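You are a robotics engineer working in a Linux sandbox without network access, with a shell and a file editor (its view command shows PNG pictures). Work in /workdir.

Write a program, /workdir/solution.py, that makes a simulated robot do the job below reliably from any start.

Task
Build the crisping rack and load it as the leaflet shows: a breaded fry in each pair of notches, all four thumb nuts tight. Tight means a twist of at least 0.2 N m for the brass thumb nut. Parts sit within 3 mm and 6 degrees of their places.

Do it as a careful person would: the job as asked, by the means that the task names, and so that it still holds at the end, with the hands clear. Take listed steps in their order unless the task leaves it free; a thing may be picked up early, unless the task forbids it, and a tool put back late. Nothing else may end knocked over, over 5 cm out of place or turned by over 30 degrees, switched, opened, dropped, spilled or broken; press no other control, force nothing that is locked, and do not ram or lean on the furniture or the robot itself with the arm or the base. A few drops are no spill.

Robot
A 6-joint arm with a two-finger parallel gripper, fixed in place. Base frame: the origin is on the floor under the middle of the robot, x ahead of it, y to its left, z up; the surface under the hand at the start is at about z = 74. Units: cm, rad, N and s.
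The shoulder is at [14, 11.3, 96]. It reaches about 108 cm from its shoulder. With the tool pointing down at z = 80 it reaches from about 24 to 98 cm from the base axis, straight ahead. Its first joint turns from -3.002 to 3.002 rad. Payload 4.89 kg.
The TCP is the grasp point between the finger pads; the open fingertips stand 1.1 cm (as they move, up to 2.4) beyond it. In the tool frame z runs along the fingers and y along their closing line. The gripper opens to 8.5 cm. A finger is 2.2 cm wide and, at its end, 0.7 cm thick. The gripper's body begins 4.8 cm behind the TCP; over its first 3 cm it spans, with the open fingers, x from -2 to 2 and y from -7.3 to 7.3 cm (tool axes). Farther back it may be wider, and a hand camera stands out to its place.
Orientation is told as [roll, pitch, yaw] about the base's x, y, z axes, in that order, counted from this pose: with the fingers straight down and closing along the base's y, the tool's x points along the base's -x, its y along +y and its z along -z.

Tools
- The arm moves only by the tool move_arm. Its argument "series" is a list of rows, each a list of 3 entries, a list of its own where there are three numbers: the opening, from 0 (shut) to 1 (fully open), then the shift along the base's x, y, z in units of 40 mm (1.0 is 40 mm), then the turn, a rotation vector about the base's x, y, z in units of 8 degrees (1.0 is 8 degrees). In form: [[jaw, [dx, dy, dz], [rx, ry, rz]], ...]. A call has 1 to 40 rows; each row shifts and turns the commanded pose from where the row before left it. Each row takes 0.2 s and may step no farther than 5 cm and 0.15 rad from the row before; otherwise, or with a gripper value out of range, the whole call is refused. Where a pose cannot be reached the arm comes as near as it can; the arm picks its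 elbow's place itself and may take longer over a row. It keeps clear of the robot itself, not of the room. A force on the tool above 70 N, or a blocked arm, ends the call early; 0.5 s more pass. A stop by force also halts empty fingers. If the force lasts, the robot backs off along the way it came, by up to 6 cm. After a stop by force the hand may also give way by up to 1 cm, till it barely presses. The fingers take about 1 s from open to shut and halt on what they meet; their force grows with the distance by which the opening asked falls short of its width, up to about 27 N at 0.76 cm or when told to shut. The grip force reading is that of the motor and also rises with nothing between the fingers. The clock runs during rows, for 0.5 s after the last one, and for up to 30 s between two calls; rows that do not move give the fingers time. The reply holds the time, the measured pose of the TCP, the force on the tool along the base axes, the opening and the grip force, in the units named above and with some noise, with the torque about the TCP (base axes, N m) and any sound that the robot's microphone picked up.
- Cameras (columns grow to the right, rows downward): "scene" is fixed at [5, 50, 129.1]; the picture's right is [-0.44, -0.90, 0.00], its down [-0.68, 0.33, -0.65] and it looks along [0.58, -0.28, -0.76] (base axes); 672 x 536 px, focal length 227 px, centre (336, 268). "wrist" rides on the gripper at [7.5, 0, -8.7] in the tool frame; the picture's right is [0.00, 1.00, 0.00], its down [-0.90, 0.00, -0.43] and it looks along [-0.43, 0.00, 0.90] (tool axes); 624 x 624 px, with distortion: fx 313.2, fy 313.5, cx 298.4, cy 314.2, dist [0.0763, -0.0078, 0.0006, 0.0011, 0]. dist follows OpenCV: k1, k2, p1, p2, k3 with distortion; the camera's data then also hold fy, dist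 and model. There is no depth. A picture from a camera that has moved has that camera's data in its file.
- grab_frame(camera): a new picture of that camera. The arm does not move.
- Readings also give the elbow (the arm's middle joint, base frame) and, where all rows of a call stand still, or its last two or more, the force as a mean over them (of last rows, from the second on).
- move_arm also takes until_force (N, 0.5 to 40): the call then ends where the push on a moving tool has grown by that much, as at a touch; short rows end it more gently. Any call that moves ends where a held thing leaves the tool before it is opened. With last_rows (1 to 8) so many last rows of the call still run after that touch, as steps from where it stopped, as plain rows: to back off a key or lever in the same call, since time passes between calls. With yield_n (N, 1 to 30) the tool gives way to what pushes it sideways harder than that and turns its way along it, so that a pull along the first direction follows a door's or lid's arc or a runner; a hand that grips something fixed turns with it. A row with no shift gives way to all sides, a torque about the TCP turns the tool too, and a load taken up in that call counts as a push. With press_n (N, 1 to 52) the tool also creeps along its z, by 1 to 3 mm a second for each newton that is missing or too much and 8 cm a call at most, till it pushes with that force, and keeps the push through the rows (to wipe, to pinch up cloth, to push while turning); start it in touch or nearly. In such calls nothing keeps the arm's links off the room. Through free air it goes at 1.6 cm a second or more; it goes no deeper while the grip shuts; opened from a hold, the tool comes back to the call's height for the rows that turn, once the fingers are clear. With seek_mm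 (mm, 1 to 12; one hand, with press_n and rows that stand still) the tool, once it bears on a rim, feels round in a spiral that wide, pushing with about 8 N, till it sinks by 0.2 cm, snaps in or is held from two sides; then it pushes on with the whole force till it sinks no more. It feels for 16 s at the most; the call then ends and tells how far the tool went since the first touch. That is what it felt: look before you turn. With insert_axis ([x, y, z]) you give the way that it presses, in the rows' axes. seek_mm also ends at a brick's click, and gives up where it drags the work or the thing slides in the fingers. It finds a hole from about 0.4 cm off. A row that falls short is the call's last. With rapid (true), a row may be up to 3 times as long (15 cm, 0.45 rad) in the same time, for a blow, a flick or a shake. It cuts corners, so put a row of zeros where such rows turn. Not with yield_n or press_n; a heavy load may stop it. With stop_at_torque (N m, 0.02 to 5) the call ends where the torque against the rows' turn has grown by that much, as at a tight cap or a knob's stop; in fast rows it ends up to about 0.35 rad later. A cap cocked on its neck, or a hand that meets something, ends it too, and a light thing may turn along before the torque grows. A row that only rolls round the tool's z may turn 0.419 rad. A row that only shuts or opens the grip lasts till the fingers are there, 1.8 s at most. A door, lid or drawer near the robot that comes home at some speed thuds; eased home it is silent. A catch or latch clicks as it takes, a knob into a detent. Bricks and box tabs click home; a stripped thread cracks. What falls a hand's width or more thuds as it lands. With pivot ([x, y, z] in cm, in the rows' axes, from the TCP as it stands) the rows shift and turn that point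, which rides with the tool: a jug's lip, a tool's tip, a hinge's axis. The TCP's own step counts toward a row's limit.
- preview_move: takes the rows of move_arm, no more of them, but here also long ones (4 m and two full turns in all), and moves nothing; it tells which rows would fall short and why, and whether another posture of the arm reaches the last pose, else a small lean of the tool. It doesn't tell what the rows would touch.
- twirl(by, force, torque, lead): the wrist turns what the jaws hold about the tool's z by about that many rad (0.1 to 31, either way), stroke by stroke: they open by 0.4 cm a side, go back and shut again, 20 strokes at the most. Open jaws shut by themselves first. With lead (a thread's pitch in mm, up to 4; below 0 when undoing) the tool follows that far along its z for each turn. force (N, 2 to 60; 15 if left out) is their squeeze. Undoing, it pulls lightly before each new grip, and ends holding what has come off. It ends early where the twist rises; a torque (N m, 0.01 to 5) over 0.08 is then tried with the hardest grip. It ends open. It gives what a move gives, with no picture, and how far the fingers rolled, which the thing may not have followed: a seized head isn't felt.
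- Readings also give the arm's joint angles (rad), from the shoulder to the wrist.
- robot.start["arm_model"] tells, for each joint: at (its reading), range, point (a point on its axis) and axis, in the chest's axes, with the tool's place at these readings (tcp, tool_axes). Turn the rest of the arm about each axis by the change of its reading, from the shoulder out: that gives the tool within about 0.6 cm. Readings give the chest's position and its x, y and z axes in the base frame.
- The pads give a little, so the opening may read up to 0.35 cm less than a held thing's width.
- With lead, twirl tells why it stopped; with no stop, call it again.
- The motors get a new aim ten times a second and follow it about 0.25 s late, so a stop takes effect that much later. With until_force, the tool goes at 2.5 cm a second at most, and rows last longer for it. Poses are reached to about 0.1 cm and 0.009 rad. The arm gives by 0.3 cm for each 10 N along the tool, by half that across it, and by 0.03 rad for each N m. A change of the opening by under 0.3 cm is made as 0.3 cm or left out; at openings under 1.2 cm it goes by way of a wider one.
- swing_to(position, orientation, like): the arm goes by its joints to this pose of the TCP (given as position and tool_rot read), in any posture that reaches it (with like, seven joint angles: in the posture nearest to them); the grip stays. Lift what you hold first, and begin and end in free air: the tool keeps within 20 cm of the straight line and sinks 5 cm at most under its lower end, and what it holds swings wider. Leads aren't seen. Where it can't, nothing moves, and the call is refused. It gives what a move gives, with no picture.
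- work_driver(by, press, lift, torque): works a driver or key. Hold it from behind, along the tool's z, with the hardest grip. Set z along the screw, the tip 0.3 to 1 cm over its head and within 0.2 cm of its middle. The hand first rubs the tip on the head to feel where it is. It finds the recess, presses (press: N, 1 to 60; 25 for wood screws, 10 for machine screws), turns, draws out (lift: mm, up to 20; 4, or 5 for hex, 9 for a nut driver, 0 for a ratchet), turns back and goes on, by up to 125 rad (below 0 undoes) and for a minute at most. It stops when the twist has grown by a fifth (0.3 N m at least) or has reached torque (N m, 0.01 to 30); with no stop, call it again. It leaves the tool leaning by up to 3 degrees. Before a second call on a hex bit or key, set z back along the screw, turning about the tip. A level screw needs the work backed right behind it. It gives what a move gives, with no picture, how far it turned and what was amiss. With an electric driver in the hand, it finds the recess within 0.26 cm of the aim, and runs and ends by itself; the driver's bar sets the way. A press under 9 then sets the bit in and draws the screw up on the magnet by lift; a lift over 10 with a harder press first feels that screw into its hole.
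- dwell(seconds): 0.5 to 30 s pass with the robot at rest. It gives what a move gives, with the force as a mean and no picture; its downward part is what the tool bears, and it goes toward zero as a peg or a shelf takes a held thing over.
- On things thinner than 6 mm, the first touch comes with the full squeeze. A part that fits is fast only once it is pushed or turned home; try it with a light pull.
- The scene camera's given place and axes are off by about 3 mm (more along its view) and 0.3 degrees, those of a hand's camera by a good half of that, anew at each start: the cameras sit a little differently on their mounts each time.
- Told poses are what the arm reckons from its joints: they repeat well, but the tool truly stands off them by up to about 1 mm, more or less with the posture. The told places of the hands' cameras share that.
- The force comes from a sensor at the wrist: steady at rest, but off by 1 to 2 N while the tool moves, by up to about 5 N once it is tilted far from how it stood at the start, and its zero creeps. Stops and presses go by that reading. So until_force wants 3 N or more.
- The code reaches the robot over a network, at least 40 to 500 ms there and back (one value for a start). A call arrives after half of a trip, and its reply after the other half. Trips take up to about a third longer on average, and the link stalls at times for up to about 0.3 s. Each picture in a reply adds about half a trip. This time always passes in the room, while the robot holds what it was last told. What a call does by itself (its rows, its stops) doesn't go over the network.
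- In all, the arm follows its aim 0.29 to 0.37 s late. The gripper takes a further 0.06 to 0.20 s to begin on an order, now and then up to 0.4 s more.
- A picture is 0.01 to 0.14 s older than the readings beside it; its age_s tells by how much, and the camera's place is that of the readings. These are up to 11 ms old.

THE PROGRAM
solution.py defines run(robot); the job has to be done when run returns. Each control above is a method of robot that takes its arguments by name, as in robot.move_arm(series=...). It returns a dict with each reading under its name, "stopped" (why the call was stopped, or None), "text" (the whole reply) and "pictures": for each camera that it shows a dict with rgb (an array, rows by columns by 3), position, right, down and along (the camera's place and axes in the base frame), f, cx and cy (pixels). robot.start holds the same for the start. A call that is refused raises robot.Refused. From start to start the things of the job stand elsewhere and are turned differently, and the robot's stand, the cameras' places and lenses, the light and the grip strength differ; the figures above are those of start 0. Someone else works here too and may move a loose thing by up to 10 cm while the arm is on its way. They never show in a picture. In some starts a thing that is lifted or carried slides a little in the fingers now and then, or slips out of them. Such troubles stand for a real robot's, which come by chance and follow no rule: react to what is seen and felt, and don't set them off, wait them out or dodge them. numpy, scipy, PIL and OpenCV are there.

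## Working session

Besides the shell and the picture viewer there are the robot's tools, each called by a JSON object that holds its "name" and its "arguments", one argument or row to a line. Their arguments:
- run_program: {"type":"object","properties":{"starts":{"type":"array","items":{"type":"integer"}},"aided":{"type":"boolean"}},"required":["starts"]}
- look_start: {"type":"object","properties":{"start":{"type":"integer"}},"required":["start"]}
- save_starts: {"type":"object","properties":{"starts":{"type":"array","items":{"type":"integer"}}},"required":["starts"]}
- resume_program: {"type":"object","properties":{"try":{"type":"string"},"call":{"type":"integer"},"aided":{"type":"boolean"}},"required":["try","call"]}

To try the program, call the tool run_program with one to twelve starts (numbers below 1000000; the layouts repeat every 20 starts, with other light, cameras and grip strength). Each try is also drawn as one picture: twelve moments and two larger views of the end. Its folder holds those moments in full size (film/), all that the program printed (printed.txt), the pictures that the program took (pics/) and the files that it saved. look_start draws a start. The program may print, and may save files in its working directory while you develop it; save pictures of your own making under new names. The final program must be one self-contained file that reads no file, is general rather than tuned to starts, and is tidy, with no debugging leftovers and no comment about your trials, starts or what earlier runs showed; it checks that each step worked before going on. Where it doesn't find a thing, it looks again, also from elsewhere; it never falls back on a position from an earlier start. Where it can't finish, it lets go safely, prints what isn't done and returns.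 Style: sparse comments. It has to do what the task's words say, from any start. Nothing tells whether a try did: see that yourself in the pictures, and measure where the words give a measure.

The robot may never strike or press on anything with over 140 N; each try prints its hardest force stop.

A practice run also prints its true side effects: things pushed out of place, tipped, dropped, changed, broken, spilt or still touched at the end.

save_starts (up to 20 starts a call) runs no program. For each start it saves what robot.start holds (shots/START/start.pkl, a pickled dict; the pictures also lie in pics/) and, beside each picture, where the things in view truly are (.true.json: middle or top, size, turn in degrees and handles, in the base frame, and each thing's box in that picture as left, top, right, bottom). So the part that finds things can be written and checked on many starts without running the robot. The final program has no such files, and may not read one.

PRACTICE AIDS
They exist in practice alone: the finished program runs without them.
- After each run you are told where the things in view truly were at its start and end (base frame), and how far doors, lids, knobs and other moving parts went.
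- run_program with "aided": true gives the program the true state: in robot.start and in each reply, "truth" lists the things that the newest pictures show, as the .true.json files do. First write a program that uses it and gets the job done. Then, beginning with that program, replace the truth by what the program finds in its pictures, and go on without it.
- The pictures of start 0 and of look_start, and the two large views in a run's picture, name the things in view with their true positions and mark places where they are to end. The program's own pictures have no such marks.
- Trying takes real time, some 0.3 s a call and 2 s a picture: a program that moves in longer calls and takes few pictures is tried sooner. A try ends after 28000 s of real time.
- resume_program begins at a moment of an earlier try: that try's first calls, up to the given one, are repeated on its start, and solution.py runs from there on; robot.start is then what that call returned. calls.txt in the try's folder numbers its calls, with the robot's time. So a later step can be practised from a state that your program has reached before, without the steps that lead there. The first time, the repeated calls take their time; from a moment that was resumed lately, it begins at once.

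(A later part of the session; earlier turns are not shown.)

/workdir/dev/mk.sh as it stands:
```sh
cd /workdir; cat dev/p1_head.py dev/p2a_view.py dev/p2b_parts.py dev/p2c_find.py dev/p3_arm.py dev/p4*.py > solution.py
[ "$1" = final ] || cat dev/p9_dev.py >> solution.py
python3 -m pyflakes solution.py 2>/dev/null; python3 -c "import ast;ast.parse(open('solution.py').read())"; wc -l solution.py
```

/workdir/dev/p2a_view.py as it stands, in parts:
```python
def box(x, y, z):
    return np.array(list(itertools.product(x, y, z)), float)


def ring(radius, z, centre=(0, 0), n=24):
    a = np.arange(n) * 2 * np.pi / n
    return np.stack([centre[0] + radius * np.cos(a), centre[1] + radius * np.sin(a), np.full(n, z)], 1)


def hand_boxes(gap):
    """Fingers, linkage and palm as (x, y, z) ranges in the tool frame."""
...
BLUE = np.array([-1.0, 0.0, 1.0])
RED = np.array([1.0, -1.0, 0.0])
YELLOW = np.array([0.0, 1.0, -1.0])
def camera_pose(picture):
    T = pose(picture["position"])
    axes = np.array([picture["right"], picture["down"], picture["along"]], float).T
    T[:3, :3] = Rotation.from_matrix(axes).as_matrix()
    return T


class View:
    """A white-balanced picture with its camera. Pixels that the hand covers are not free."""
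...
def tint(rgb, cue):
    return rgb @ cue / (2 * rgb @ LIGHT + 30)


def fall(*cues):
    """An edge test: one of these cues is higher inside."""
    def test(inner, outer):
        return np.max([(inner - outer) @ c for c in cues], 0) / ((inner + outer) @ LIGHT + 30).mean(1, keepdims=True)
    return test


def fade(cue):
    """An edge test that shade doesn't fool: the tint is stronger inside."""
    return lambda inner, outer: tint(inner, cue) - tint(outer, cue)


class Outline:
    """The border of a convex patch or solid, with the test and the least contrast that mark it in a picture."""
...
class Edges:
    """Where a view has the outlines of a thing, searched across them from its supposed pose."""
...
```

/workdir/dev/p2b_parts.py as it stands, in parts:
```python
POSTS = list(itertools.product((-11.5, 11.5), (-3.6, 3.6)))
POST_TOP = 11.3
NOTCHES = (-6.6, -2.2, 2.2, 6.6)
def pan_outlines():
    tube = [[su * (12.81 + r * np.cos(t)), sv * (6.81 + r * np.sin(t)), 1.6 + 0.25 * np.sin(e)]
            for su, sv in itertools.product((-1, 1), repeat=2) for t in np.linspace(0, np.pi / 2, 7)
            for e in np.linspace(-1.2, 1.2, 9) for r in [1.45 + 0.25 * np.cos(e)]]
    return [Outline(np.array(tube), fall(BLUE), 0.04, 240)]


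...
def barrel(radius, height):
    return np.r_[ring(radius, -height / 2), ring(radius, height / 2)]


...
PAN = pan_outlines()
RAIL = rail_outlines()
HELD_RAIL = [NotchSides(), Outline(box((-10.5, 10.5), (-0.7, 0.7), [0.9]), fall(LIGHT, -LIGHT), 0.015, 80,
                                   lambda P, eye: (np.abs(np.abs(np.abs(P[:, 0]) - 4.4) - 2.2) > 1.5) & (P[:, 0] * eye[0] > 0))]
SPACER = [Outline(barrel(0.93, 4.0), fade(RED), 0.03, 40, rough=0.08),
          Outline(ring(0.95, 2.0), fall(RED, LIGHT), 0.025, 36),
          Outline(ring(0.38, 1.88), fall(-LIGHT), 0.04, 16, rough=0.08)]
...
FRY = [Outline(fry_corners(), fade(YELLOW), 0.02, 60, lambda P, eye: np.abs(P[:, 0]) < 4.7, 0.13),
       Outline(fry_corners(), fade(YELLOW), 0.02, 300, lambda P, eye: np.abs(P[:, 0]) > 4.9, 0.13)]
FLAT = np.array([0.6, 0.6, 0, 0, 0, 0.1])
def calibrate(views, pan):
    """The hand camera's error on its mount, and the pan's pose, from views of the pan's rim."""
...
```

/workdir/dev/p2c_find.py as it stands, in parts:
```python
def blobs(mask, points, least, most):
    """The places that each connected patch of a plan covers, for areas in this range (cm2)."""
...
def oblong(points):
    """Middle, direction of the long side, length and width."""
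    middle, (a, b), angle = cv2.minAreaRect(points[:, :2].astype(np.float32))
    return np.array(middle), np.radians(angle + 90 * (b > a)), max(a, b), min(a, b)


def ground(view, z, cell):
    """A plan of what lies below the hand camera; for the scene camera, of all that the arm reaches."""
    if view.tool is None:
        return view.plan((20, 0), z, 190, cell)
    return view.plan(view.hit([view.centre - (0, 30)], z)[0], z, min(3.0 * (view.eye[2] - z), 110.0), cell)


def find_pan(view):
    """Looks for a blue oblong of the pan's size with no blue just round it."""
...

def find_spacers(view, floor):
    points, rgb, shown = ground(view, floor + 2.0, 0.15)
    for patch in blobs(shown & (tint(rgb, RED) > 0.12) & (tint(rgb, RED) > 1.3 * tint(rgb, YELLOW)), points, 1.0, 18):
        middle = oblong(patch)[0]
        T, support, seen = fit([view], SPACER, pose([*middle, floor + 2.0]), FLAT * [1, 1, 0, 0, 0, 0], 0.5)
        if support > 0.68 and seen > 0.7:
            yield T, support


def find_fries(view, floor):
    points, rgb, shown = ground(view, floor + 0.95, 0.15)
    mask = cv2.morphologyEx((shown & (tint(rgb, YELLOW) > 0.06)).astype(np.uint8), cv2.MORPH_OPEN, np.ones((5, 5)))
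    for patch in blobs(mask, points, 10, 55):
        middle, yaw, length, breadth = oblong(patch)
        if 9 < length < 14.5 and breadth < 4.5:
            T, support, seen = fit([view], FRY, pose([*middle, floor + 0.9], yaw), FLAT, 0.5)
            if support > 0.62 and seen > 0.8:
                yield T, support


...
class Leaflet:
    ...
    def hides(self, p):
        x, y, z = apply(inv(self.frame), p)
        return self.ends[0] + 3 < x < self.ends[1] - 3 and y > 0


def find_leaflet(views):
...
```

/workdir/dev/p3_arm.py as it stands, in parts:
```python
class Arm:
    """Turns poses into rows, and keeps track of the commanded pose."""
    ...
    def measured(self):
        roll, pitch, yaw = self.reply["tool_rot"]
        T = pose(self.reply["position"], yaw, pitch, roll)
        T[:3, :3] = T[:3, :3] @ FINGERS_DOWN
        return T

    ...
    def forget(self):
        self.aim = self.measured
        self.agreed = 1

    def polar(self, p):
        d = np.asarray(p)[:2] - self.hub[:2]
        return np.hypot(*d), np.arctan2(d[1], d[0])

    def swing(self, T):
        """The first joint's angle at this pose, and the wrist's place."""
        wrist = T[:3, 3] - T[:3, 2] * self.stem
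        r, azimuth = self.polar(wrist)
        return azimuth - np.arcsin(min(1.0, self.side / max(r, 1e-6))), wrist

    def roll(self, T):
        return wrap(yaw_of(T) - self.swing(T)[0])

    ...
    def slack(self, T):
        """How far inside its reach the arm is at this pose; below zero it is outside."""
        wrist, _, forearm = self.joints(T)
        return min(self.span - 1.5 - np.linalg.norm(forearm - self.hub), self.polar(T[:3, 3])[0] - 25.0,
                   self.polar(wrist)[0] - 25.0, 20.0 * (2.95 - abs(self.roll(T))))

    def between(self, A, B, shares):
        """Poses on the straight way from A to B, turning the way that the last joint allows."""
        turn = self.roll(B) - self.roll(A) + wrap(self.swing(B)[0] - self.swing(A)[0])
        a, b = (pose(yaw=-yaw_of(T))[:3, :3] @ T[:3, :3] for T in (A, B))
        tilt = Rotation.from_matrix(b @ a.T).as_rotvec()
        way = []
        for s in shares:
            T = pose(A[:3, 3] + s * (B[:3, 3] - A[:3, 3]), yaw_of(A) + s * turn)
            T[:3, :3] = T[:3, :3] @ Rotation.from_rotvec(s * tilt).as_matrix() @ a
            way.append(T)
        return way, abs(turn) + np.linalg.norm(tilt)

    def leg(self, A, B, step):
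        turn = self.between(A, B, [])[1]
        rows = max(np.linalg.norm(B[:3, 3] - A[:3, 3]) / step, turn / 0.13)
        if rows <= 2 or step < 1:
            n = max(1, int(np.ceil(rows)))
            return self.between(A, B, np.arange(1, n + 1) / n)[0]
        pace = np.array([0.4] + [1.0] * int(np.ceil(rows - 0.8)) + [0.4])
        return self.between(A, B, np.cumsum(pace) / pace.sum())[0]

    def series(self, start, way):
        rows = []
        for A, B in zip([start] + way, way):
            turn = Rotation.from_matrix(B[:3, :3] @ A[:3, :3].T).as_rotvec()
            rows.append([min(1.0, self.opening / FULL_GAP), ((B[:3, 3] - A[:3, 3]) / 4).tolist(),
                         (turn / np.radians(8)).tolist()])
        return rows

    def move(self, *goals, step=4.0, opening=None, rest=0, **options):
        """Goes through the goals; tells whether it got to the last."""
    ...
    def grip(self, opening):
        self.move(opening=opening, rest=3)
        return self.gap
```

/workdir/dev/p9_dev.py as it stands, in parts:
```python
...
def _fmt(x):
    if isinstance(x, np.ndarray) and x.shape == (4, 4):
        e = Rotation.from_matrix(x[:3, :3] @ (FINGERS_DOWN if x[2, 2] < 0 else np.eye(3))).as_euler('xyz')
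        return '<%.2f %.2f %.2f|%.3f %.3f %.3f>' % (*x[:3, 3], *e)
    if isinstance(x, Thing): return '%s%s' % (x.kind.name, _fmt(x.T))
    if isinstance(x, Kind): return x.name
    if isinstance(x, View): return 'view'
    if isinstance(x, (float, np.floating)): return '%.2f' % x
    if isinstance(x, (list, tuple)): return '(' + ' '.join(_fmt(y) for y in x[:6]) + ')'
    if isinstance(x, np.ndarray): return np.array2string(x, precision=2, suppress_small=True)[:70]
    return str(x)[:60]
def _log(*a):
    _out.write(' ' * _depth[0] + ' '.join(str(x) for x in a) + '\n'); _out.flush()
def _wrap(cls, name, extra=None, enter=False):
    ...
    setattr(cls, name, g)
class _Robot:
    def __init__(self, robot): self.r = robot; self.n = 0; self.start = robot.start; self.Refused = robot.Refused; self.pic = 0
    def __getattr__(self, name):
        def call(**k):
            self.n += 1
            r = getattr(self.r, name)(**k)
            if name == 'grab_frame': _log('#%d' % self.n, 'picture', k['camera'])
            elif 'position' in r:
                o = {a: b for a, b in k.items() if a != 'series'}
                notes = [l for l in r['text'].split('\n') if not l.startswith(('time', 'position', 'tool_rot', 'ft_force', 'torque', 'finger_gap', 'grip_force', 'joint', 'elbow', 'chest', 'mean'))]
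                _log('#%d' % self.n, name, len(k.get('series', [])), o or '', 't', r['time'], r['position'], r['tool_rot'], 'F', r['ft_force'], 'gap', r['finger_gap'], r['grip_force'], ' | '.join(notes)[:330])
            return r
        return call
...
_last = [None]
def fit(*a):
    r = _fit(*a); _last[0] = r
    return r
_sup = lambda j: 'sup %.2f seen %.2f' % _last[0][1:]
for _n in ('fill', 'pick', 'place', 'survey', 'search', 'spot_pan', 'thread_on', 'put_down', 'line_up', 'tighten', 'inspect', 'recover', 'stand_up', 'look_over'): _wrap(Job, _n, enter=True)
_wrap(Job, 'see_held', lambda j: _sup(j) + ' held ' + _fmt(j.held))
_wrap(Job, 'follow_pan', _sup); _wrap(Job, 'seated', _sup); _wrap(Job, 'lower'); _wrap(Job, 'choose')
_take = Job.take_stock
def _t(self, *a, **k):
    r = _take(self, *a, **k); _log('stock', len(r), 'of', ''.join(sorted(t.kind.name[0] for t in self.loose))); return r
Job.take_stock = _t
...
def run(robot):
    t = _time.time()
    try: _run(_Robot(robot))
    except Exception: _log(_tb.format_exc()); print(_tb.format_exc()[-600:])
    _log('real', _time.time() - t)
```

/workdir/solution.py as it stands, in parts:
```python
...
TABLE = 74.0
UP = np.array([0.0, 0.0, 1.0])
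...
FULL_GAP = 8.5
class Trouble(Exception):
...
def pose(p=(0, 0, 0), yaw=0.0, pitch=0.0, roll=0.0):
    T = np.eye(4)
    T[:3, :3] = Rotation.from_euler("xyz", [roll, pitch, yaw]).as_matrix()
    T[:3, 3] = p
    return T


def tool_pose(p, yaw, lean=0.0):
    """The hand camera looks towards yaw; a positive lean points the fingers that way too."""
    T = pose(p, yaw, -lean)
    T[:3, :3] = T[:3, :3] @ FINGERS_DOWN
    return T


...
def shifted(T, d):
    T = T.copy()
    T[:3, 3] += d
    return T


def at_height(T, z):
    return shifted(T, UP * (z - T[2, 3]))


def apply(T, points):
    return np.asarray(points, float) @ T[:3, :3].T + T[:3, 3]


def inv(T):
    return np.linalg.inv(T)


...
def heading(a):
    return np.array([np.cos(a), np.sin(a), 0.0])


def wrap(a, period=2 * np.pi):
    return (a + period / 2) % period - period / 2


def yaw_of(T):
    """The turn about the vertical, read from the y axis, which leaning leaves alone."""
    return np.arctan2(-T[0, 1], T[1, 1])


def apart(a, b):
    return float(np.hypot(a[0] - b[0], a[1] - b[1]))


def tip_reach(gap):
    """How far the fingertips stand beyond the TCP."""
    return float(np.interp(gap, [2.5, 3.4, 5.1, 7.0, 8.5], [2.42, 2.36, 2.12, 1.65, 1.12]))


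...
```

View /workdir/dev/a.jpg

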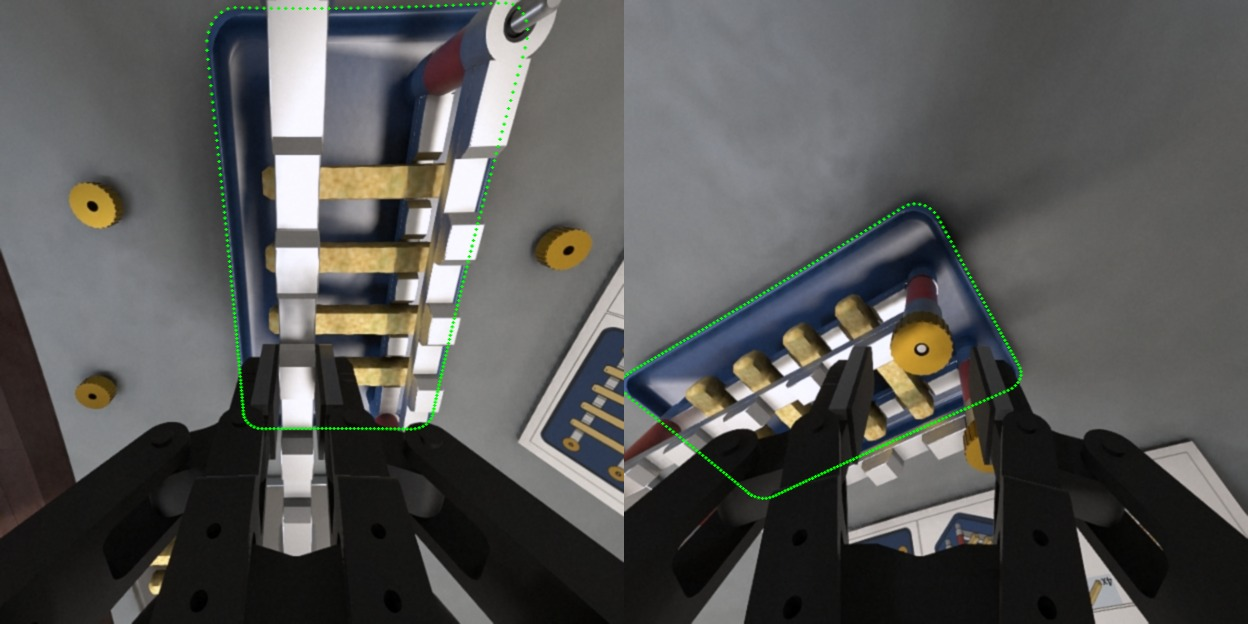

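```bash
cd /workdir && python3 - <<'E'
s=open('dev/p2b_parts.py').read()
s=s.replace('''    return [Outline(np.array(tube), fall(BLUE), 0.04, 240)]
''','''    return [Outline(np.array(tube), fall(BLUE), 0.04, 240, keep)
            for keep in (lambda P, eye: np.abs(P[:, 0]) < 13.9, lambda P, eye: np.abs(P[:, 0]) >= 13.9)]
''')
s=s.replace('''NUT = [''','''FALLEN_SPACER = [Outline(barrel(0.93, 4.0)[:, ::-1], fade(RED), 0.03, 60, rough=0.1)]
NUT = [''')
open('dev/p2b_parts.py','w').write(s)

s=open('dev/p2c_find.py').read()
a=s.index('def find_spacers'); b=s.index('def find_fries')
s=s[:a]+'''def red_patches(view, z):
    points, rgb, shown = ground(view, z, 0.15)
    return blobs(shown & (tint(rgb, RED) > 0.12) & (tint(rgb, RED) > 1.3 * tint(rgb, YELLOW)), points, 1.0, 18)


def find_spacers(view, floor):
    for patch in red_patches(view, floor + 2.0):
        middle = oblong(patch)[0]
        T, support, seen = fit([view], SPACER, pose([*middle, floor + 2.0]), FLAT * [1, 1, 0, 0, 0, 0], 0.5)
        if support > 0.68 and seen > 0.7:
            yield T, support


def find_fallen_spacers(view, floor):
    for patch in red_patches(view, floor + 0.95):
        middle, yaw, _, _ = oblong(patch)
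        T, support, seen = max((fit([view], FALLEN_SPACER, pose([*middle, floor + 0.95], yaw + turn), FLAT, 0.5)
                                for turn in (-0.4, 0, 0.4)), key=lambda f: f[1])
        if support > 0.7 and seen > 0.8:
            yield T, support


'''+s[b:]
open('dev/p2c_find.py','w').write(s)

s=open('dev/p3_arm.py').read()
a=s.index('    def between'); b=s.index('    def series')
s=s[:a]+'''    def between(self, A, B, shares):
        """Poses on the way from A to B, which curves round the shoulder and turns as the last joint allows."""
        turn = self.roll(B) - self.roll(A) + wrap(self.swing(B)[0] - self.swing(A)[0])
        a, b = (pose(yaw=-yaw_of(T))[:3, :3] @ T[:3, :3] for T in (A, B))
        tilt = Rotation.from_matrix(b @ a.T).as_rotvec()
        start, end = (np.array([*self.polar(T[:3, 3]), T[2, 3] - self.hub[2]]) for T in (A, B))
        way = []
        for s in shares:
            radius, azimuth, z = start + s * (end - start)
            T = pose(self.hub + radius * heading(azimuth) + z * UP, yaw_of(A) + s * turn)
            T[:3, :3] = T[:3, :3] @ Rotation.from_rotvec(s * tilt).as_matrix() @ a
            way.append(T)
        return way, np.linalg.norm((end - start) * (1, max(start[0], end[0]), 1)), abs(turn) + np.linalg.norm(tilt)

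    def leg(self, A, B, step):
        _, length, turn = self.between(A, B, [])
        rows = max(length / step, turn / 0.13)
        if rows <= 2 or step < 1:
            n = max(1, int(np.ceil(rows)))
            return self.between(A, B, np.arange(1, n + 1) / n)[0]
        pace = np.array([0.4] + [1.0] * int(np.ceil(rows - 0.8)) + [0.4])
        return self.between(A, B, np.cumsum(pace) / pace.sum())[0]

'''+s[b:]
s=s.rstrip()+'''

    def twirl(self, **options):
        """Tells how far the fingers rolled, and whether the twist stopped them."""
        self.reply = self.robot.twirl(force=15.0, **options)
        self.forget()
        self.opening = self.gap
        return abs(self.reply.get("fingers rolled", 0.0)), "rose" in (self.reply["stopped"] or "")
'''
s=s.replace('''self.polar(T[:3, 3])[0] - 25.0,
                   self.polar(wrist)[0] - 25.0,''','''self.polar(T[:3, 3])[0] - 27.5,
                   self.polar(wrist)[0] - 27.5,''')
open('dev/p3_arm.py','w').write(s)
E
cat > dev/p4_job.py <<'E'


class Kind:
    """A sort of part: its half sizes, width at the grip, opening to ask for, and fingertips' height over its foot."""

    def __init__(self, name, outlines, finder, half, width, squeeze, toe, floor=TABLE,
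                 leans=((0,), (0.15, -0.15), (0.3, -0.3), (0.45, -0.45), (0.6, -0.6))):
        self.name, self.outlines, self.finder, self.half = name, outlines, finder, np.array(half)
        self.width, self.squeeze, self.toe, self.floor, self.leans = width, squeeze, toe, floor, leans
        self.round = half[0] == half[1]
        if self.round:
            self.skin = np.concatenate([ring(half[0], z, n=12) for z in np.linspace(-half[2], half[2], 5)])
        else:
            self.skin = box(np.linspace(-half[0], half[0], int(3 * half[0])), (-width / 2, width / 2), (-half[2], half[2]))


RAILS = Kind("rail", RAIL, find_rails, (12.55, 1.05, 0.9), 1.4, 0.0, 0.3)
FRIES = Kind("fry", FRY, find_fries, (5.5, 0.9, 0.9), 1.8, 1.62, 0.35, TABLE + 0.4)
SPACERS = Kind("spacer", SPACER, find_spacers, (0.95, 0.95, 2.0), 1.9, 0.0, 1.4)
NUTS = Kind("thumb nut", NUT, find_nuts, (1.4, 1.4, 0.78), 2.8, 0.0, 0.35)
FALLEN_SPACERS = Kind("fallen spacer", FALLEN_SPACER, find_fallen_spacers, (2.0, 0.95, 0.95), 1.9, 0.0, 0.25,
                      leans=((0.62, -0.95),))

# The leaflet's steps, each with its places in the pan's frame.
STEPS = [("lower rails", RAILS, [pose((0, v, 3.1)) for v in (-3.6, 3.6)]),
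         ("lower fries", FRIES, [pose((u, 0, 3.9), np.pi / 2) for u in NOTCHES]),
         ("spacers", SPACERS, [pose((u, v, 6.0)) for u, v in POSTS]),
         ("upper rails", RAILS, [pose((0, v, 8.9)) for v in (-3.6, 3.6)]),
         ("thumb nuts", NUTS, [pose((u, v, 10.58)) for u, v in POSTS]),
         ("upper fries", FRIES, [pose((u, 0, 9.7), np.pi / 2) for u in NOTCHES])]
CRUISE = TABLE + POST_TOP + 1.2
PAN_SKIN = np.concatenate([box(np.linspace(-14.5, 14.5, 40), (-8.5, 8.5), [1.85]),
                           box((-14.5, 14.5), np.linspace(-8.5, 8.5, 24), [1.85])]
                          + [ring(0.3, z, post, 4) for post in POSTS for z in np.linspace(2, POST_TOP, 14)])
UPPER_HAND = [((-4, 4), (-4, 4), (-20, -7.3)), ((-2, 2), (-7.3, 7.3), (-11, -7.8)), ((0, 10), (-3, 3), (-13, -7.3))]
UPPER_CORNERS = np.concatenate([box(*ranges) for ranges in UPPER_HAND])


class Thing:
    def __init__(self, kind, T):
        self.kind, self.T, self.sightings, self.misses = kind, T, 1, 0

    @property
    def place(self):
        return self.T[:3, 3]


def box_distance(points, boxes):
    low, high = np.array(boxes, float).transpose(2, 0, 1)
    outside = np.maximum(low - points[:, None], points[:, None] - high)
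    distance = np.linalg.norm(outside.clip(0), axis=2) + outside.max(2).clip(None, 0)
    return distance.min(initial=20.0)


def grasp_pose(kind, T, yaw, lean):
    z = T[2, 3] - kind.half[2] + kind.toe + tip_reach(0) * np.cos(lean) + 1.1 * abs(np.sin(lean))
    return tool_pose(at_height(T, z)[:3, 3] - 1.4 * np.sin(lean) * heading(yaw), yaw, lean)


def lean_of(T):
    return np.arcsin(T[:3, 2] @ heading(yaw_of(T)))


def best_fit(view, outlines, guess, offsets, spread, reach):
    """The best of the fits from several starts about the guess, with a liking for those near it."""
    def merit(found):
        change = inv(guess) @ found[0] - np.eye(4)
        return found[1] - 0.08 * (np.linalg.norm(change[:3, 3]) + 2 * np.linalg.norm(change[:3, :3]))
    return max((fit([view], outlines, guess @ offset, spread, reach) for offset in offsets), key=merit)


class Job:
    def __init__(self, robot):
        self.robot = robot
        self.arm = Arm(robot)
        self.camera = inv(self.arm.measured) @ camera_pose(robot.start["pictures"]["wrist"])
        self.mount = np.eye(4)
        self.pan = self.leaflet = None
        self.loose, self.built = [], []
        self.kind = self.held = self.origin = None

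    # Seeing

    def look(self):
        picture = self.robot.grab_frame(camera="wrist")["pictures"]["wrist"]
        return View(picture, camera_pose(picture) @ inv(self.camera), self.arm.gap, self.mount)

    def look_from(self, azimuth, radius, z, turn=0.0):
        spot = at_height(pose(self.arm.hub + max(radius, 41.0) * heading(azimuth)), z)[:3, 3]
        self.travel(self.within_reach(tool_pose(spot, azimuth + turn)), None if self.kind else FULL_GAP)
        return self.look()

    def look_down_on(self, T, height, yaws):
        """A view with the camera nearly over this place."""
        poses = [tool_pose(T[:3, 3] + height * UP + 5.5 * heading(yaw), yaw) for yaw in yaws]
        self.travel(self.within_reach(min(poses, key=lambda P: abs(self.arm.roll(P)) - 2 * min(self.room(P), 2.0))))
        return self.look()

    def spot_pan(self):
        """Finds the pan, and gives the view of it from above."""
        guess = find_pan(View(self.robot.grab_frame(camera="scene")["pictures"]["scene"]))
        spots = [self.arm.polar(T[:3, 3]) for T in (guess, self.pan, self.arm.aim) if T is not None]
        spots += [(55.0, spots[0][1] + turn) for turn in (0.45, -0.45, 0.9, -0.9)]
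        for radius, azimuth in spots:
            view = self.look_from(azimuth, radius + 6 * bool(self.built), TABLE + 34)
            found = find_pan(view)
            if found is not None:
                if self.pan is not None and abs(wrap(yaw_of(found) - yaw_of(self.pan))) > np.pi / 2:
                    found = found @ pose(yaw=np.pi)
                self.pan = found
                return view
        raise Trouble("the pan isn't to be seen")

    def survey(self):
        for _ in range(3):
            views = [self.spot_pan()]
            r, a = self.arm.polar(self.pan[:3, 3])
            views += [self.look_from(a, r, TABLE + z, turn) for z, turn in ((29, 1.57), (30, 2.6), (29, -1.9), (19, 0))]
            views += [self.look_from(a + side, r + out, TABLE + 34)
                      for side, out in ((-0.4, 10), (-0.4, -10), (0.42, -12), (0.42, 10))]
            self.mount, self.pan, agreed = calibrate(views, self.pan)
            if agreed > 0.8:
                break
        else:
            raise Trouble("the views of the pan don't agree")
        self.leaflet = find_leaflet(views)
        for view in views:
            self.take_stock(view)

    def behind_rack(self, view, p):
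        way = apply(inv(self.pan), p + np.linspace(0, 1, 40)[:, None] * (view.eye - p))
        top = max([slot[2, 3] + 1 for _, slot in self.built], default=2.0)
        return bool((np.abs(way) < (14, 8, top)).all(1).any())

    def take_stock(self, view, extra=()):
        """Notes the loose parts in this view; gives those that it saw."""
        seen = []
        for kind in (RAILS, FRIES, SPACERS, NUTS, *extra):
            for T, _ in kind.finder(view, kind.floor):
                if self.behind_rack(view, T[:3, 3]) or (self.leaflet and self.leaflet.hides(T[:3, 3])):
                    continue
                if any(apart(t.place, T[:3, 3]) < 1.6 for t in seen):
                    continue
                thing = next((t for t in self.loose if t.kind is kind and apart(t.place, T[:3, 3]) < 1.6), None)
                if thing is None:
                    thing = Thing(kind, T)
                    self.loose.append(thing)
                else:
                    thing.T, thing.sightings = T, thing.sightings + 1
                seen.append(thing)
        return seen

    def search(self, kind, everywhere=True):
        """Looks round the hand, then over the table, till a part of this kind turns up that wasn't known."""
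        r, a = self.arm.polar(self.pan[:3, 3])
        here, towards = self.arm.polar(self.arm.aim[:3, 3])
        spots = [(towards, here + 3, TABLE + 24, 0.0), (towards, here, TABLE + 30, 2.4)]
        if everywhere:
            spots += [(a + side, r + out, TABLE + 33, turn) for turn in (0.0, 1.5, -1.5)
                      for side, out in ((0.42, 10), (0.42, -18), (0, -22), (-0.4, -18), (-0.4, 12), (0, 0))]
        fallen = [FALLEN_SPACERS] * (kind is SPACERS)
        for spot in spots:
            known = list(self.loose)
            for thing in self.take_stock(self.look_from(*spot), fallen):
                if thing.kind in (kind, *fallen) and thing not in known:
                    return True
        return False

    def follow_pan(self, view):
        """Measures the pan anew; tells whether its sides and its ends are both about where they were."""
        T, _, _ = fit([view], PAN, self.pan, [0.3, 0.3, 0, 0, 0, 0.02], 0.6)
        for outline in PAN:
            found, seen = Edges(view, [outline], T, 2).support(T)
            if found < max(9, 0.3 * seen):
                return False
        self.pan = T
        return True

    def see_held(self, view):
        """Measures the held part anew, as it may have slid; tells whether it is still in the fingers."""
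        slides = [pose((x, 0, z), pitch=pitch) for x in np.linspace(-1.2, 1.2, 9) for z in (0, -0.35, -0.7)
                  for pitch in ((0,) if self.kind is NUTS else (0, -0.08, 0.08, -0.17, 0.17))]
        spread = [0.2, 0.1, 0.15, 0.002, 0.03, 0 if self.kind.round else 0.005]
        outlines = HELD_RAIL if self.kind is RAILS else self.kind.outlines
        T, support, _ = best_fit(view, outlines, view.tool @ self.held, slides, spread, 0.2)
        if support > 0.5:
            self.held = inv(view.tool) @ T
        return support > 0.5

    def seated(self, view, kind, slot):
        """Whether this view shows the part in its place, and its pose if it shows it at all."""
        self.follow_pan(view)
        goal = self.pan @ slot
        if kind is FRIES:
            spread, play, least = [0.4, 0.2, 0, 0, 0, 0.03], 0.21, 0.62
        else:
            spread, play, least = [0.1, 0.1, 0.4, 0, 0, 0], 0.35, 0.5
        T, support, _ = fit([view], kind.outlines, goal, spread, 0.5)
        if support < least:
            offsets = [pose((0, 0, z)) for z in np.arange(0, POST_TOP + 1 - slot[2, 3], 0.5)]
            if kind is FRIES:
                offsets = [pose((x, y, 0), yaw) for x in np.arange(-3, 3.1, 0.75) for y in (-1.2, 0, 1.2) for yaw in (-0.2, 0, 0.2)]
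            T, support, _ = best_fit(view, kind.outlines, goal, offsets, spread, 0.5)
        if support < least:
            return False, None
        return np.linalg.norm(T[:3, 3] - goal[:3, 3]) < play and abs(wrap(yaw_of(T) - yaw_of(goal))) < 0.08, T

    # Moving

    def obstacles(self, without=None):
        points = [apply(self.pan, PAN_SKIN)] + [apply(self.pan @ slot, kind.skin) for kind, slot in self.built]
        points += [apply(t.T, t.kind.skin) for t in self.loose if t is not without]
        return np.concatenate(points + ([self.leaflet.points] if self.leaflet else []))

    def clearance(self, T, gap, points):
        """How far the hand and the wrist stay from these points and, above the fingers, from the table."""
        near, joints = apply(inv(T), points), self.arm.joints(T)
        return min(box_distance(near[(np.abs(near[:, :2]) < 14).all(1)], hand_boxes(gap) + UPPER_HAND),
                   np.linalg.norm(points - joints[:, None], axis=2).min() - 6.0,
                   joints[:, 2].min() - TABLE - 7.0, apply(T, UPPER_CORNERS)[:, 2].min() - TABLE)

    def room(self, T):
        """How far the arm, the hand and its load stay from the leaflet."""
        if self.leaflet is None:
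            return 20.0
        room = self.clearance(T, self.arm.opening, self.leaflet.points)
        if self.kind:
            load = apply(inv(T @ self.held), self.leaflet.points)
            room = min(room, box_distance(load, [np.outer(self.kind.half, (-1, 1))]))
        return room

    def within_reach(self, T, slack=0.4):
        for _ in range(60):
            radius, azimuth = self.arm.polar(T[:3, 3])
            if self.arm.slack(T) >= slack or 42 < radius < 45:
                break
            T = shifted(T, heading(azimuth) * np.sign(43 - radius))
        return T

    def raised(self, T):
        """This pose, lifted till the hand and its load pass over the posts."""
        corners = [box(*ranges) for ranges in hand_boxes(self.arm.opening)] + [UPPER_CORNERS]
        if self.kind:
            corners.append(apply(self.held, self.kind.skin))
        return shifted(T, UP * max(0.0, CRUISE - apply(T, np.concatenate(corners))[:, 2].min()))

    def rise(self):
        start = self.arm.aim
        top = self.raised(start)
        if top[2, 3] - start[2, 3] > 0.4:
            way = [top] if self.arm.slack(top) > 0 else [shifted(start, 4 * UP), self.within_reach(top)]
            self.arm.move(*way, step=2.0)

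    def travel(self, goal, opening=None):
        self.rise()
        if self.kind and self.arm.dropped:
            return
        start, ways = self.arm.aim, []
        front = self.leaflet.front if self.leaflet else np.zeros(3)
        for a, b in sorted(itertools.product((0, 6, 12, 20), repeat=2), key=sum):
            way = [shifted(start, a * front)] * (a > 0) + [shifted(goal, b * front)] * (b > 0) + [goal]
            poses = [T for A, B in zip([start] + way, way) for T in self.arm.between(A, B, np.linspace(0.1, 1, 10))[0]]
            ways.append((min(min(map(self.room, poses)), 2.5 + 10 * min(map(self.arm.slack, poses))), way))
            if ways[-1][0] > min(2.5, self.room(start), self.room(goal)) - 0.1:
                break
        self.arm.move(*max(ways, key=lambda w: w[0])[1], step=3.5, opening=opening, rest=1)

    def lower(self, goal, force):
        """Goes to the goal by feel; tells how far short of it the hand was stopped."""
        if self.arm.move(goal, step=0.5, until_force=force):
            return 0.0
        return self.arm.measured[2, 3] - goal[2, 3]

    # Handling

    def turns_for(self, kind, held, goal, points, count=4):
        """Turns about the vertical with which a part held this way can be set at the goal, with their costs."""
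        options = []
        for turn in np.linspace(0, 2 * np.pi, count if kind.round else 2, endpoint=False):
            T = goal @ pose(yaw=turn) @ inv(held)
            clear = self.clearance(T, kind.width + 1.0, points)
            if min(self.arm.slack(T), self.arm.slack(at_height(T, CRUISE + 4.5))) > 0 and clear > 0.1:
                sideways = kind.round and abs(np.cos(turn)) > 0.5
                options.append((0.3 * abs(self.arm.roll(T)) + sideways + 2 * max(0, 0.6 - clear), turn))
        return sorted(options)

    def grasp_for(self, thing, slot):
        """The cost, pose and opening of the best grasp that also serves at this place, or None."""
        kind = thing.kind
        points = self.obstacles(thing)
        yaws = np.arange(24) * np.pi / 12 if kind.round else yaw_of(thing.T) + np.array([0, np.pi])
        for leans in kind.leans:
            options, turns = [], {}
            for lean, yaw in itertools.product(leans, yaws):
                T = grasp_pose(kind, thing.T, yaw, lean)
                if min(self.arm.slack(T), self.arm.slack(shifted(T, 4.5 * UP))) < 0.2:
                    continue
                if lean not in turns:
                    held = inv(T) @ pose(thing.place, yaw)
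                    turns[lean] = [(0, 0)] if slot is None else self.turns_for(kind, held, self.pan @ slot, points)
                for gap in (kind.width + 1.5, kind.width + 0.8) if turns[lean] else ():
                    clear = self.clearance(T, gap, points)
                    if clear > 0.1:
                        cost = 8 * abs(lean) + 0.4 * abs(self.arm.roll(T)) + 3 * max(0, 1.2 - clear) - 1.8 * gap
                        options.append((cost + turns[lean][0][0], T, gap))
            if options:
                return min(options, key=lambda o: o[0])
        return None

    def choose(self, kind, slots):
        options = []
        for thing in self.loose:
            for slot in slots if thing.kind is kind else ():
                grasp = self.grasp_for(thing, slot)
                if grasp:
                    doubt = (thing.sightings < 2) + 5 * thing.misses
                    options.append((grasp[0] + 0.03 * apart(thing.place, self.pan[:3, 3]) + doubt, thing, slot))
                    break
        return min(options, key=lambda o: o[0])[1:] if options else (None, None)

    def let_go(self):
        self.arm.grip(self.kind.width + 1.0)
        self.kind = self.held = None

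    def close_in(self, thing, slot):
        """Hovers over the part and measures it from there; gives the grasp, or None if it has gone."""
        kind = thing.kind
        grasp = self.grasp_for(thing, slot)
        for _ in range(3):
            if grasp is None:
                break
            _, T, gap = grasp
            self.travel(self.within_reach(self.raised(tool_pose(T[:3, 3], yaw_of(T), max(-0.3, lean_of(T))))), gap)
            before, view = thing.place, self.look()
            if thing not in self.take_stock(view, [kind] * (kind is FALLEN_SPACERS)):
                T, support, seen = fit([view], kind.outlines, thing.T, FLAT, 0.5)
                if support < 0.62 or seen < 0.4:
                    self.loose.remove(thing)
                    break
                thing.T = T
            grasp = self.grasp_for(thing, slot)
            if apart(before, thing.place) < 0.7:
                return grasp
        return None

    def pick(self, thing, slot):
        kind = thing.kind
        thing.misses += 1
        grasp = self.close_in(thing, slot)
        if grasp is None:
            return False
        _, T, gap = grasp
        if np.abs(T[:3, :3] - self.arm.aim[:3, :3]).max() > 0.1:
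            self.travel(self.within_reach(self.raised(T)), gap)
        over = shifted(T, UP * (2 * kind.half[2] - kind.toe + 1.0))
        way = [shifted(over, 2 * UP)] * (apart(over[:3, 3], self.arm.aim[:3, 3]) > 2)
        if not self.arm.move(*way, over, step=2.0, opening=gap) or self.lower(T, 4.0) > 0.25:
            return False
        width = self.arm.grip(kind.squeeze)
        if not -0.4 < width - kind.width < 0.25:
            self.arm.grip(gap)
            return False
        self.loose.remove(thing)
        self.kind, self.origin = kind, pose(thing.place, yaw_of(self.arm.measured))
        self.held = inv(self.arm.measured) @ self.origin
        self.held[1, 3] = 0.0
        return True

    def put_back(self):
        """Sets the held part down where it was taken from."""
        kind = self.kind
        turns = self.turns_for(kind, self.held, self.origin, self.obstacles(), 12) or [(0, 0)]
        goal = self.origin @ pose(yaw=turns[0][1]) @ inv(self.held)
        self.travel(self.within_reach(self.raised(goal)))
        if not self.arm.dropped and self.arm.move(shifted(goal, 4 * UP), shifted(goal, 2 * UP), step=2.0):
            self.lower(goal, 3.0)
        self.let_go()
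        self.loose.append(Thing(kind, self.origin))

    def stand_up(self, thing):
        """Takes a fallen spacer with the hand leaning one way, and sets it on end with the hand leaning the other."""
        if self.pick(thing, None):
            self.kind = SPACERS
            self.held = self.held @ pose(pitch=-np.sign(lean_of(self.arm.aim)) * np.pi / 2)
            self.origin = at_height(self.origin, TABLE + SPACERS.half[2])
            self.put_back()

    def line_up(self, slot, turn):
        """Hovers over the place and measures the pan and the held part there; gives the tool's pose at the seat."""
        for _ in range(4):
            seat = self.pan @ slot @ pose(yaw=turn) @ inv(self.held)
            # From a little way back, a held fry hides the one below it.
            hover = self.raised(shifted(seat, -3.5 * heading(yaw_of(seat))) if self.kind is FRIES else seat)
            self.travel(hover)
            if self.arm.dropped:
                return None
            view = self.look()
            if not self.see_held(view):
                return None
            if not self.follow_pan(view):
                self.spot_pan()
                continue
            before, seat = seat, self.pan @ slot @ pose(yaw=turn) @ inv(self.held)
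            if np.abs(seat - before)[:3, :3].max() < 0.1 and apart(seat[:3, 3], before[:3, 3]) < 1.2:
                return seat
        return None

    def lay(self, seat):
        return (self.arm.move(at_height(seat, self.arm.aim[2, 3] - 0.5), shifted(seat, 1.8 * UP), step=2.0)
                and self.lower(shifted(seat, 0.08 * UP), 3.5) < 0.4)

    def thread_on(self, slot, seat, seek):
        """Lowers a rail, spacer or nut over the tips of the posts, down to its seat or to the thread."""
        drop = POST_TOP + self.kind.half[2] - slot[2, 3]
        goal = shifted(seat, UP * (0.25 if self.kind is NUTS else -0.15))
        if not self.arm.move(shifted(seat, UP * (drop + 0.5)), step=1.0, rest=1):
            return False
        short = self.lower(goal, 8.0)
        if seek and short > drop - 0.75 and not self.arm.dropped:
            self.arm.move(rest=4, press_n=6.0, seek_mm=3.0)
            self.arm.forget()
            if self.arm.measured[2, 3] < seat[2, 3] + drop - 0.4:
                short = self.lower(at_height(self.arm.aim, goal[2, 3]), 8.0)
        if 0.6 < short < drop - 0.6 and not self.arm.dropped:
            short = self.lower(at_height(self.arm.aim, goal[2, 3]), 14.0)
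        return short < 0.6

    def tighten(self, slot):
        """Runs the nut down and tightens it. A nut that binds at once is taken off again."""
        nut = self.arm.aim @ self.held
        square = grasp_pose(NUTS, at_height(self.pan @ slot, nut[2, 3] + 0.1), yaw_of(self.arm.aim), 0.0)
        if apart(square[:3, 3], self.arm.aim[:3, 3]) > 0.25 or abs(lean_of(self.arm.aim)) > 0.04:
            self.arm.grip(NUTS.width + 1.0)
            self.arm.move(shifted(square, 0.5 * UP), square, step=0.5)
        turned = 0.0
        for _ in range(7):
            rolled, stopped = self.arm.twirl(by=25.0, torque=0.3, lead=1.0)
            turned += rolled
            if stopped:
                if turned > 20:
                    return True
                self.arm.twirl(by=-turned - 8.0, torque=0.5, lead=-1.0)
                return False
        raise Trouble("a thumb nut doesn't come tight")

    def place(self, slot):
        kind = self.kind
        turns = self.turns_for(kind, self.held, self.pan @ slot, self.obstacles())
        for attempt in range(4 if turns else 0):
            seat = self.line_up(slot, turns[0][1])
            if seat is None or self.clearance(seat, kind.width + 1.0, self.obstacles()) < 0:
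                break
            done = self.lay(seat) if kind is FRIES else self.thread_on(slot, seat, attempt > 0)
            if self.arm.dropped:
                break
            if done and (kind is not NUTS or self.tighten(slot)):
                self.let_go()
                return True
        return False

    def check(self, kind, slot, view=None):
        """Tells whether the part sits in its place. One that sits badly is noted as loose again."""
        goal, found = self.pan @ slot, None
        for height, turn in ((11, 0), (15, np.pi / 2)) if view is None else ((0, 0), (11, 0), (15, np.pi / 2)):
            if height:
                view = self.look_down_on(goal, height, yaw_of(goal) + turn + np.array([0, np.pi]))
            good, T = self.seated(view, kind, slot)
            if good:
                return True
            found = T if found is None else found
        if kind is NUTS:
            raise Trouble("a thumb nut that felt tight isn't seen in its place")
        if found is not None:
            self.loose.append(Thing(kind, found))
        return False

    def fill(self, kind, slots):
        """Puts one part in one of these places, and gives that place."""
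        for _ in range(14):
            thing, slot = self.choose(kind, slots)
            fallen = [t for t in self.loose if t.kind is FALLEN_SPACERS and t.misses < 3]
            if thing is None and kind is SPACERS and fallen:
                self.stand_up(fallen[0])
            elif thing is None:
                if not self.search(kind):
                    raise Trouble(f"no {kind.name} is to be seen where the hand can take it")
            elif not self.pick(thing, slot):
                continue
            elif self.place(slot):
                self.rise()
                if self.check(kind, slot, None if kind is FRIES else self.look()):
                    return slot
            elif self.arm.dropped or self.arm.gap < kind.width - 0.5:
                self.kind = self.held = None
                self.search(kind, everywhere=False)
            else:
                self.put_back()
        raise Trouble(f"a {kind.name} would not go into its place")

    def missing(self, slots):
        return [slot for slot in slots if not any(slot is filled for _, filled in self.built)]

    def do_step(self, kind, slots):
        while self.missing(slots):
            self.built.append((kind, self.fill(kind, self.missing(slots))))

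    def build(self):
        self.survey()
        for _, kind, slots in STEPS:
            self.do_step(kind, slots)
        for _ in range(3):
            self.arm.opening = FULL_GAP
            view = self.look_down_on(self.pan, 25, yaw_of(self.pan) + np.array([-0.5, 0.5]) * np.pi)
            self.built = [(kind, slot) for kind, slot in self.built if slot[2, 3] < 9 or self.check(kind, slot, view)]
            if not self.missing(STEPS[-1][2]):
                return
            self.do_step(*STEPS[-1][1:])

    def withdraw(self):
        if self.kind:
            self.put_back()
        radius, azimuth = self.arm.polar(self.arm.aim[:3, 3])
        spot = at_height(pose(self.arm.hub + np.clip(radius, 45, 60) * heading(azimuth)), TABLE + 32)[:3, 3]
        self.travel(tool_pose(spot, azimuth), FULL_GAP)


def run(robot):
    job = Job(robot)
    for stage in (job.build, job.withdraw):
        try:
            stage()
        except (Trouble, robot.Refused) as trouble:
            print("Stopped:", trouble)
    undone = [f"{len(job.missing(slots))} of the {name}" for name, _, slots in STEPS if job.missing(slots)]
    print("Not done: " + ", ".join(undone) if undone else "The rack is built, tightened and loaded.")
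E
python3 - <<'E'
s=open('/workdir/dev/p9_dev.py').read()
s=s.replace("""            r = getattr(self.r, name)(**k)
""","""            t0 = _time.time()
            r = getattr(self.r, name)(**k)
            _spent[name] = _spent.get(name, 0) + _time.time() - t0
""")
s=s.replace("""            if name == 'grab_frame': _log('#%d' % self.n, 'picture', k['camera'])
""","""            if name == 'twirl' and 'fingers rolled' not in r: _log('KEYS', list(r))
            if name == 'grab_frame':
                _log('#%d' % self.n, 'picture', k['camera'])
                T = r.get('truth') or []
                if isinstance(T, dict): T = T.get('things') or [x for v in T.values() for x in (v.get('things', []) if isinstance(v, dict) else v)]
                for t in T:
                    key = np.array(t['centre'] + [t['tilt'] / 10])
                    if not any(n == t['name'] and np.abs(key - c).max() < 0.15 for n, c in _known):
                        _known.append((t['name'], key))
                        if self.n > 21: _log('TRUE', t['name'], t['centre'], t['yaw'], t['tilt'])
""")
s=s.replace("class _Robot:","_spent = {}; _known = []\nclass _Robot:")
s=s.replace("'inspect', 'recover', 'stand_up', 'look_over')","'put_back', 'stand_up', 'check', 'lay', 'withdraw')")
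s=s.replace("_sup = lambda","""_best = best_fit
def best_fit(*a):
    r = _best(*a); _last[0] = r
    return r
_sup = lambda""")
s=s.replace("""' held ' + _fmt(j.held))""","""' held ' + _fmt(j.held) + ' at ' + _fmt(j.arm.measured @ j.held))""")
s=s.replace("_wrap(Job, 'follow_pan', _sup)","_wrap(Job, 'follow_pan', lambda j: _sup(j) + ' ' + _fmt(j.pan))")
s=s.replace("_wrap(Job, 'choose')","_wrap(Job, 'choose'); _wrap(Job, 'close_in')")
s=s.replace("t.kind.name[0]","t.kind.name[0] if t.kind is not FALLEN_SPACERS else 'X'")
s=s.replace("_log('real', _time.time() - t)","_log('real', _time.time() - t, _spent, _time.process_time())")
s=s.replace("""    if isinstance(x, Thing)""","""    if isinstance(x, np.bool_): return str(bool(x))
    if isinstance(x, Thing)""")
open('/workdir/dev/p9_dev.py','w').write(s)
E
cat > dev/quick.py <<'E'
def _quick(self, slot):
    return True
Job.tighten = _quick
_seated = Job.seated
def _s2(self, view, kind, slot):
    return _seated(self, view, kind, shifted(slot, 0.6 * UP) if kind is NUTS else slot)
Job.seated = _s2
E
sh dev/mk.sh; grep -n "fingers rolled" runs/00[3-7]*/printed.txt | head -n 3 | cut -c1-300; grep -rn "twirl" runs/007_start0/solution.py | head -n 5
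```

```text
1306 solution.py
runs/007_start0/printed.txt:141:twirl 274.6 [65.68, 20.75, 87.71] [-0.007, -0.009, 0.879] [0.6, -0.2, 1.2] [0.02, 0.08, 0.03] 0.0 20.6 stop=the jaws are shut, and hold nothing ['mean force: [0.71, -0.01, 1.28]', 'fingers rolled: 0.0', 'strokes: 0', 'stopped: the jaws are shut, and hold nothing']
runs/007_start0/printed.txt:153:twirl 366.0 [60.86, 15.04, 86.71] [0.003, -0.003, -2.629] [0.8, -0.5, 1.3] [0.07, 0.1, 0.01] 4.0 0.0 stop=None ['mean force: [0.6, -0.3, 1.09]', 'fingers rolled: 19.199', 'strokes: 7']
runs/007_start0/printed.txt:154:twirl 427.6 [60.89, 15.06, 86.57] [-0.012, 0.0, -2.635] [1.0, 0.2, 0.9] [-0.03, 0.13, 0.02] 3.92 0.1 stop=None ['mean force: [0.83, -0.11, 1.05]', 'fingers rolled: 15.708', 'strokes: 6']
82:            a.last=robot.twirl(by=20,force=15,torque=0.3,lead=1.0); print('twirl',brief(a.last)); a.sync()
```

```bash
cd /workdir && python3 - <<'E'
s=open('dev/p4_job.py').read()
s=s.replace("""            turned += rolled
            if stopped:
""","""            turned += rolled
            if self.arm.gap < NUTS.width - 0.5:
                return False
            if stopped:
""")
open('dev/p4_job.py','w').write(s)
E
sh dev/mk.sh && cat dev/quick.py >> solution.py
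```

```text
1308 solution.py
```

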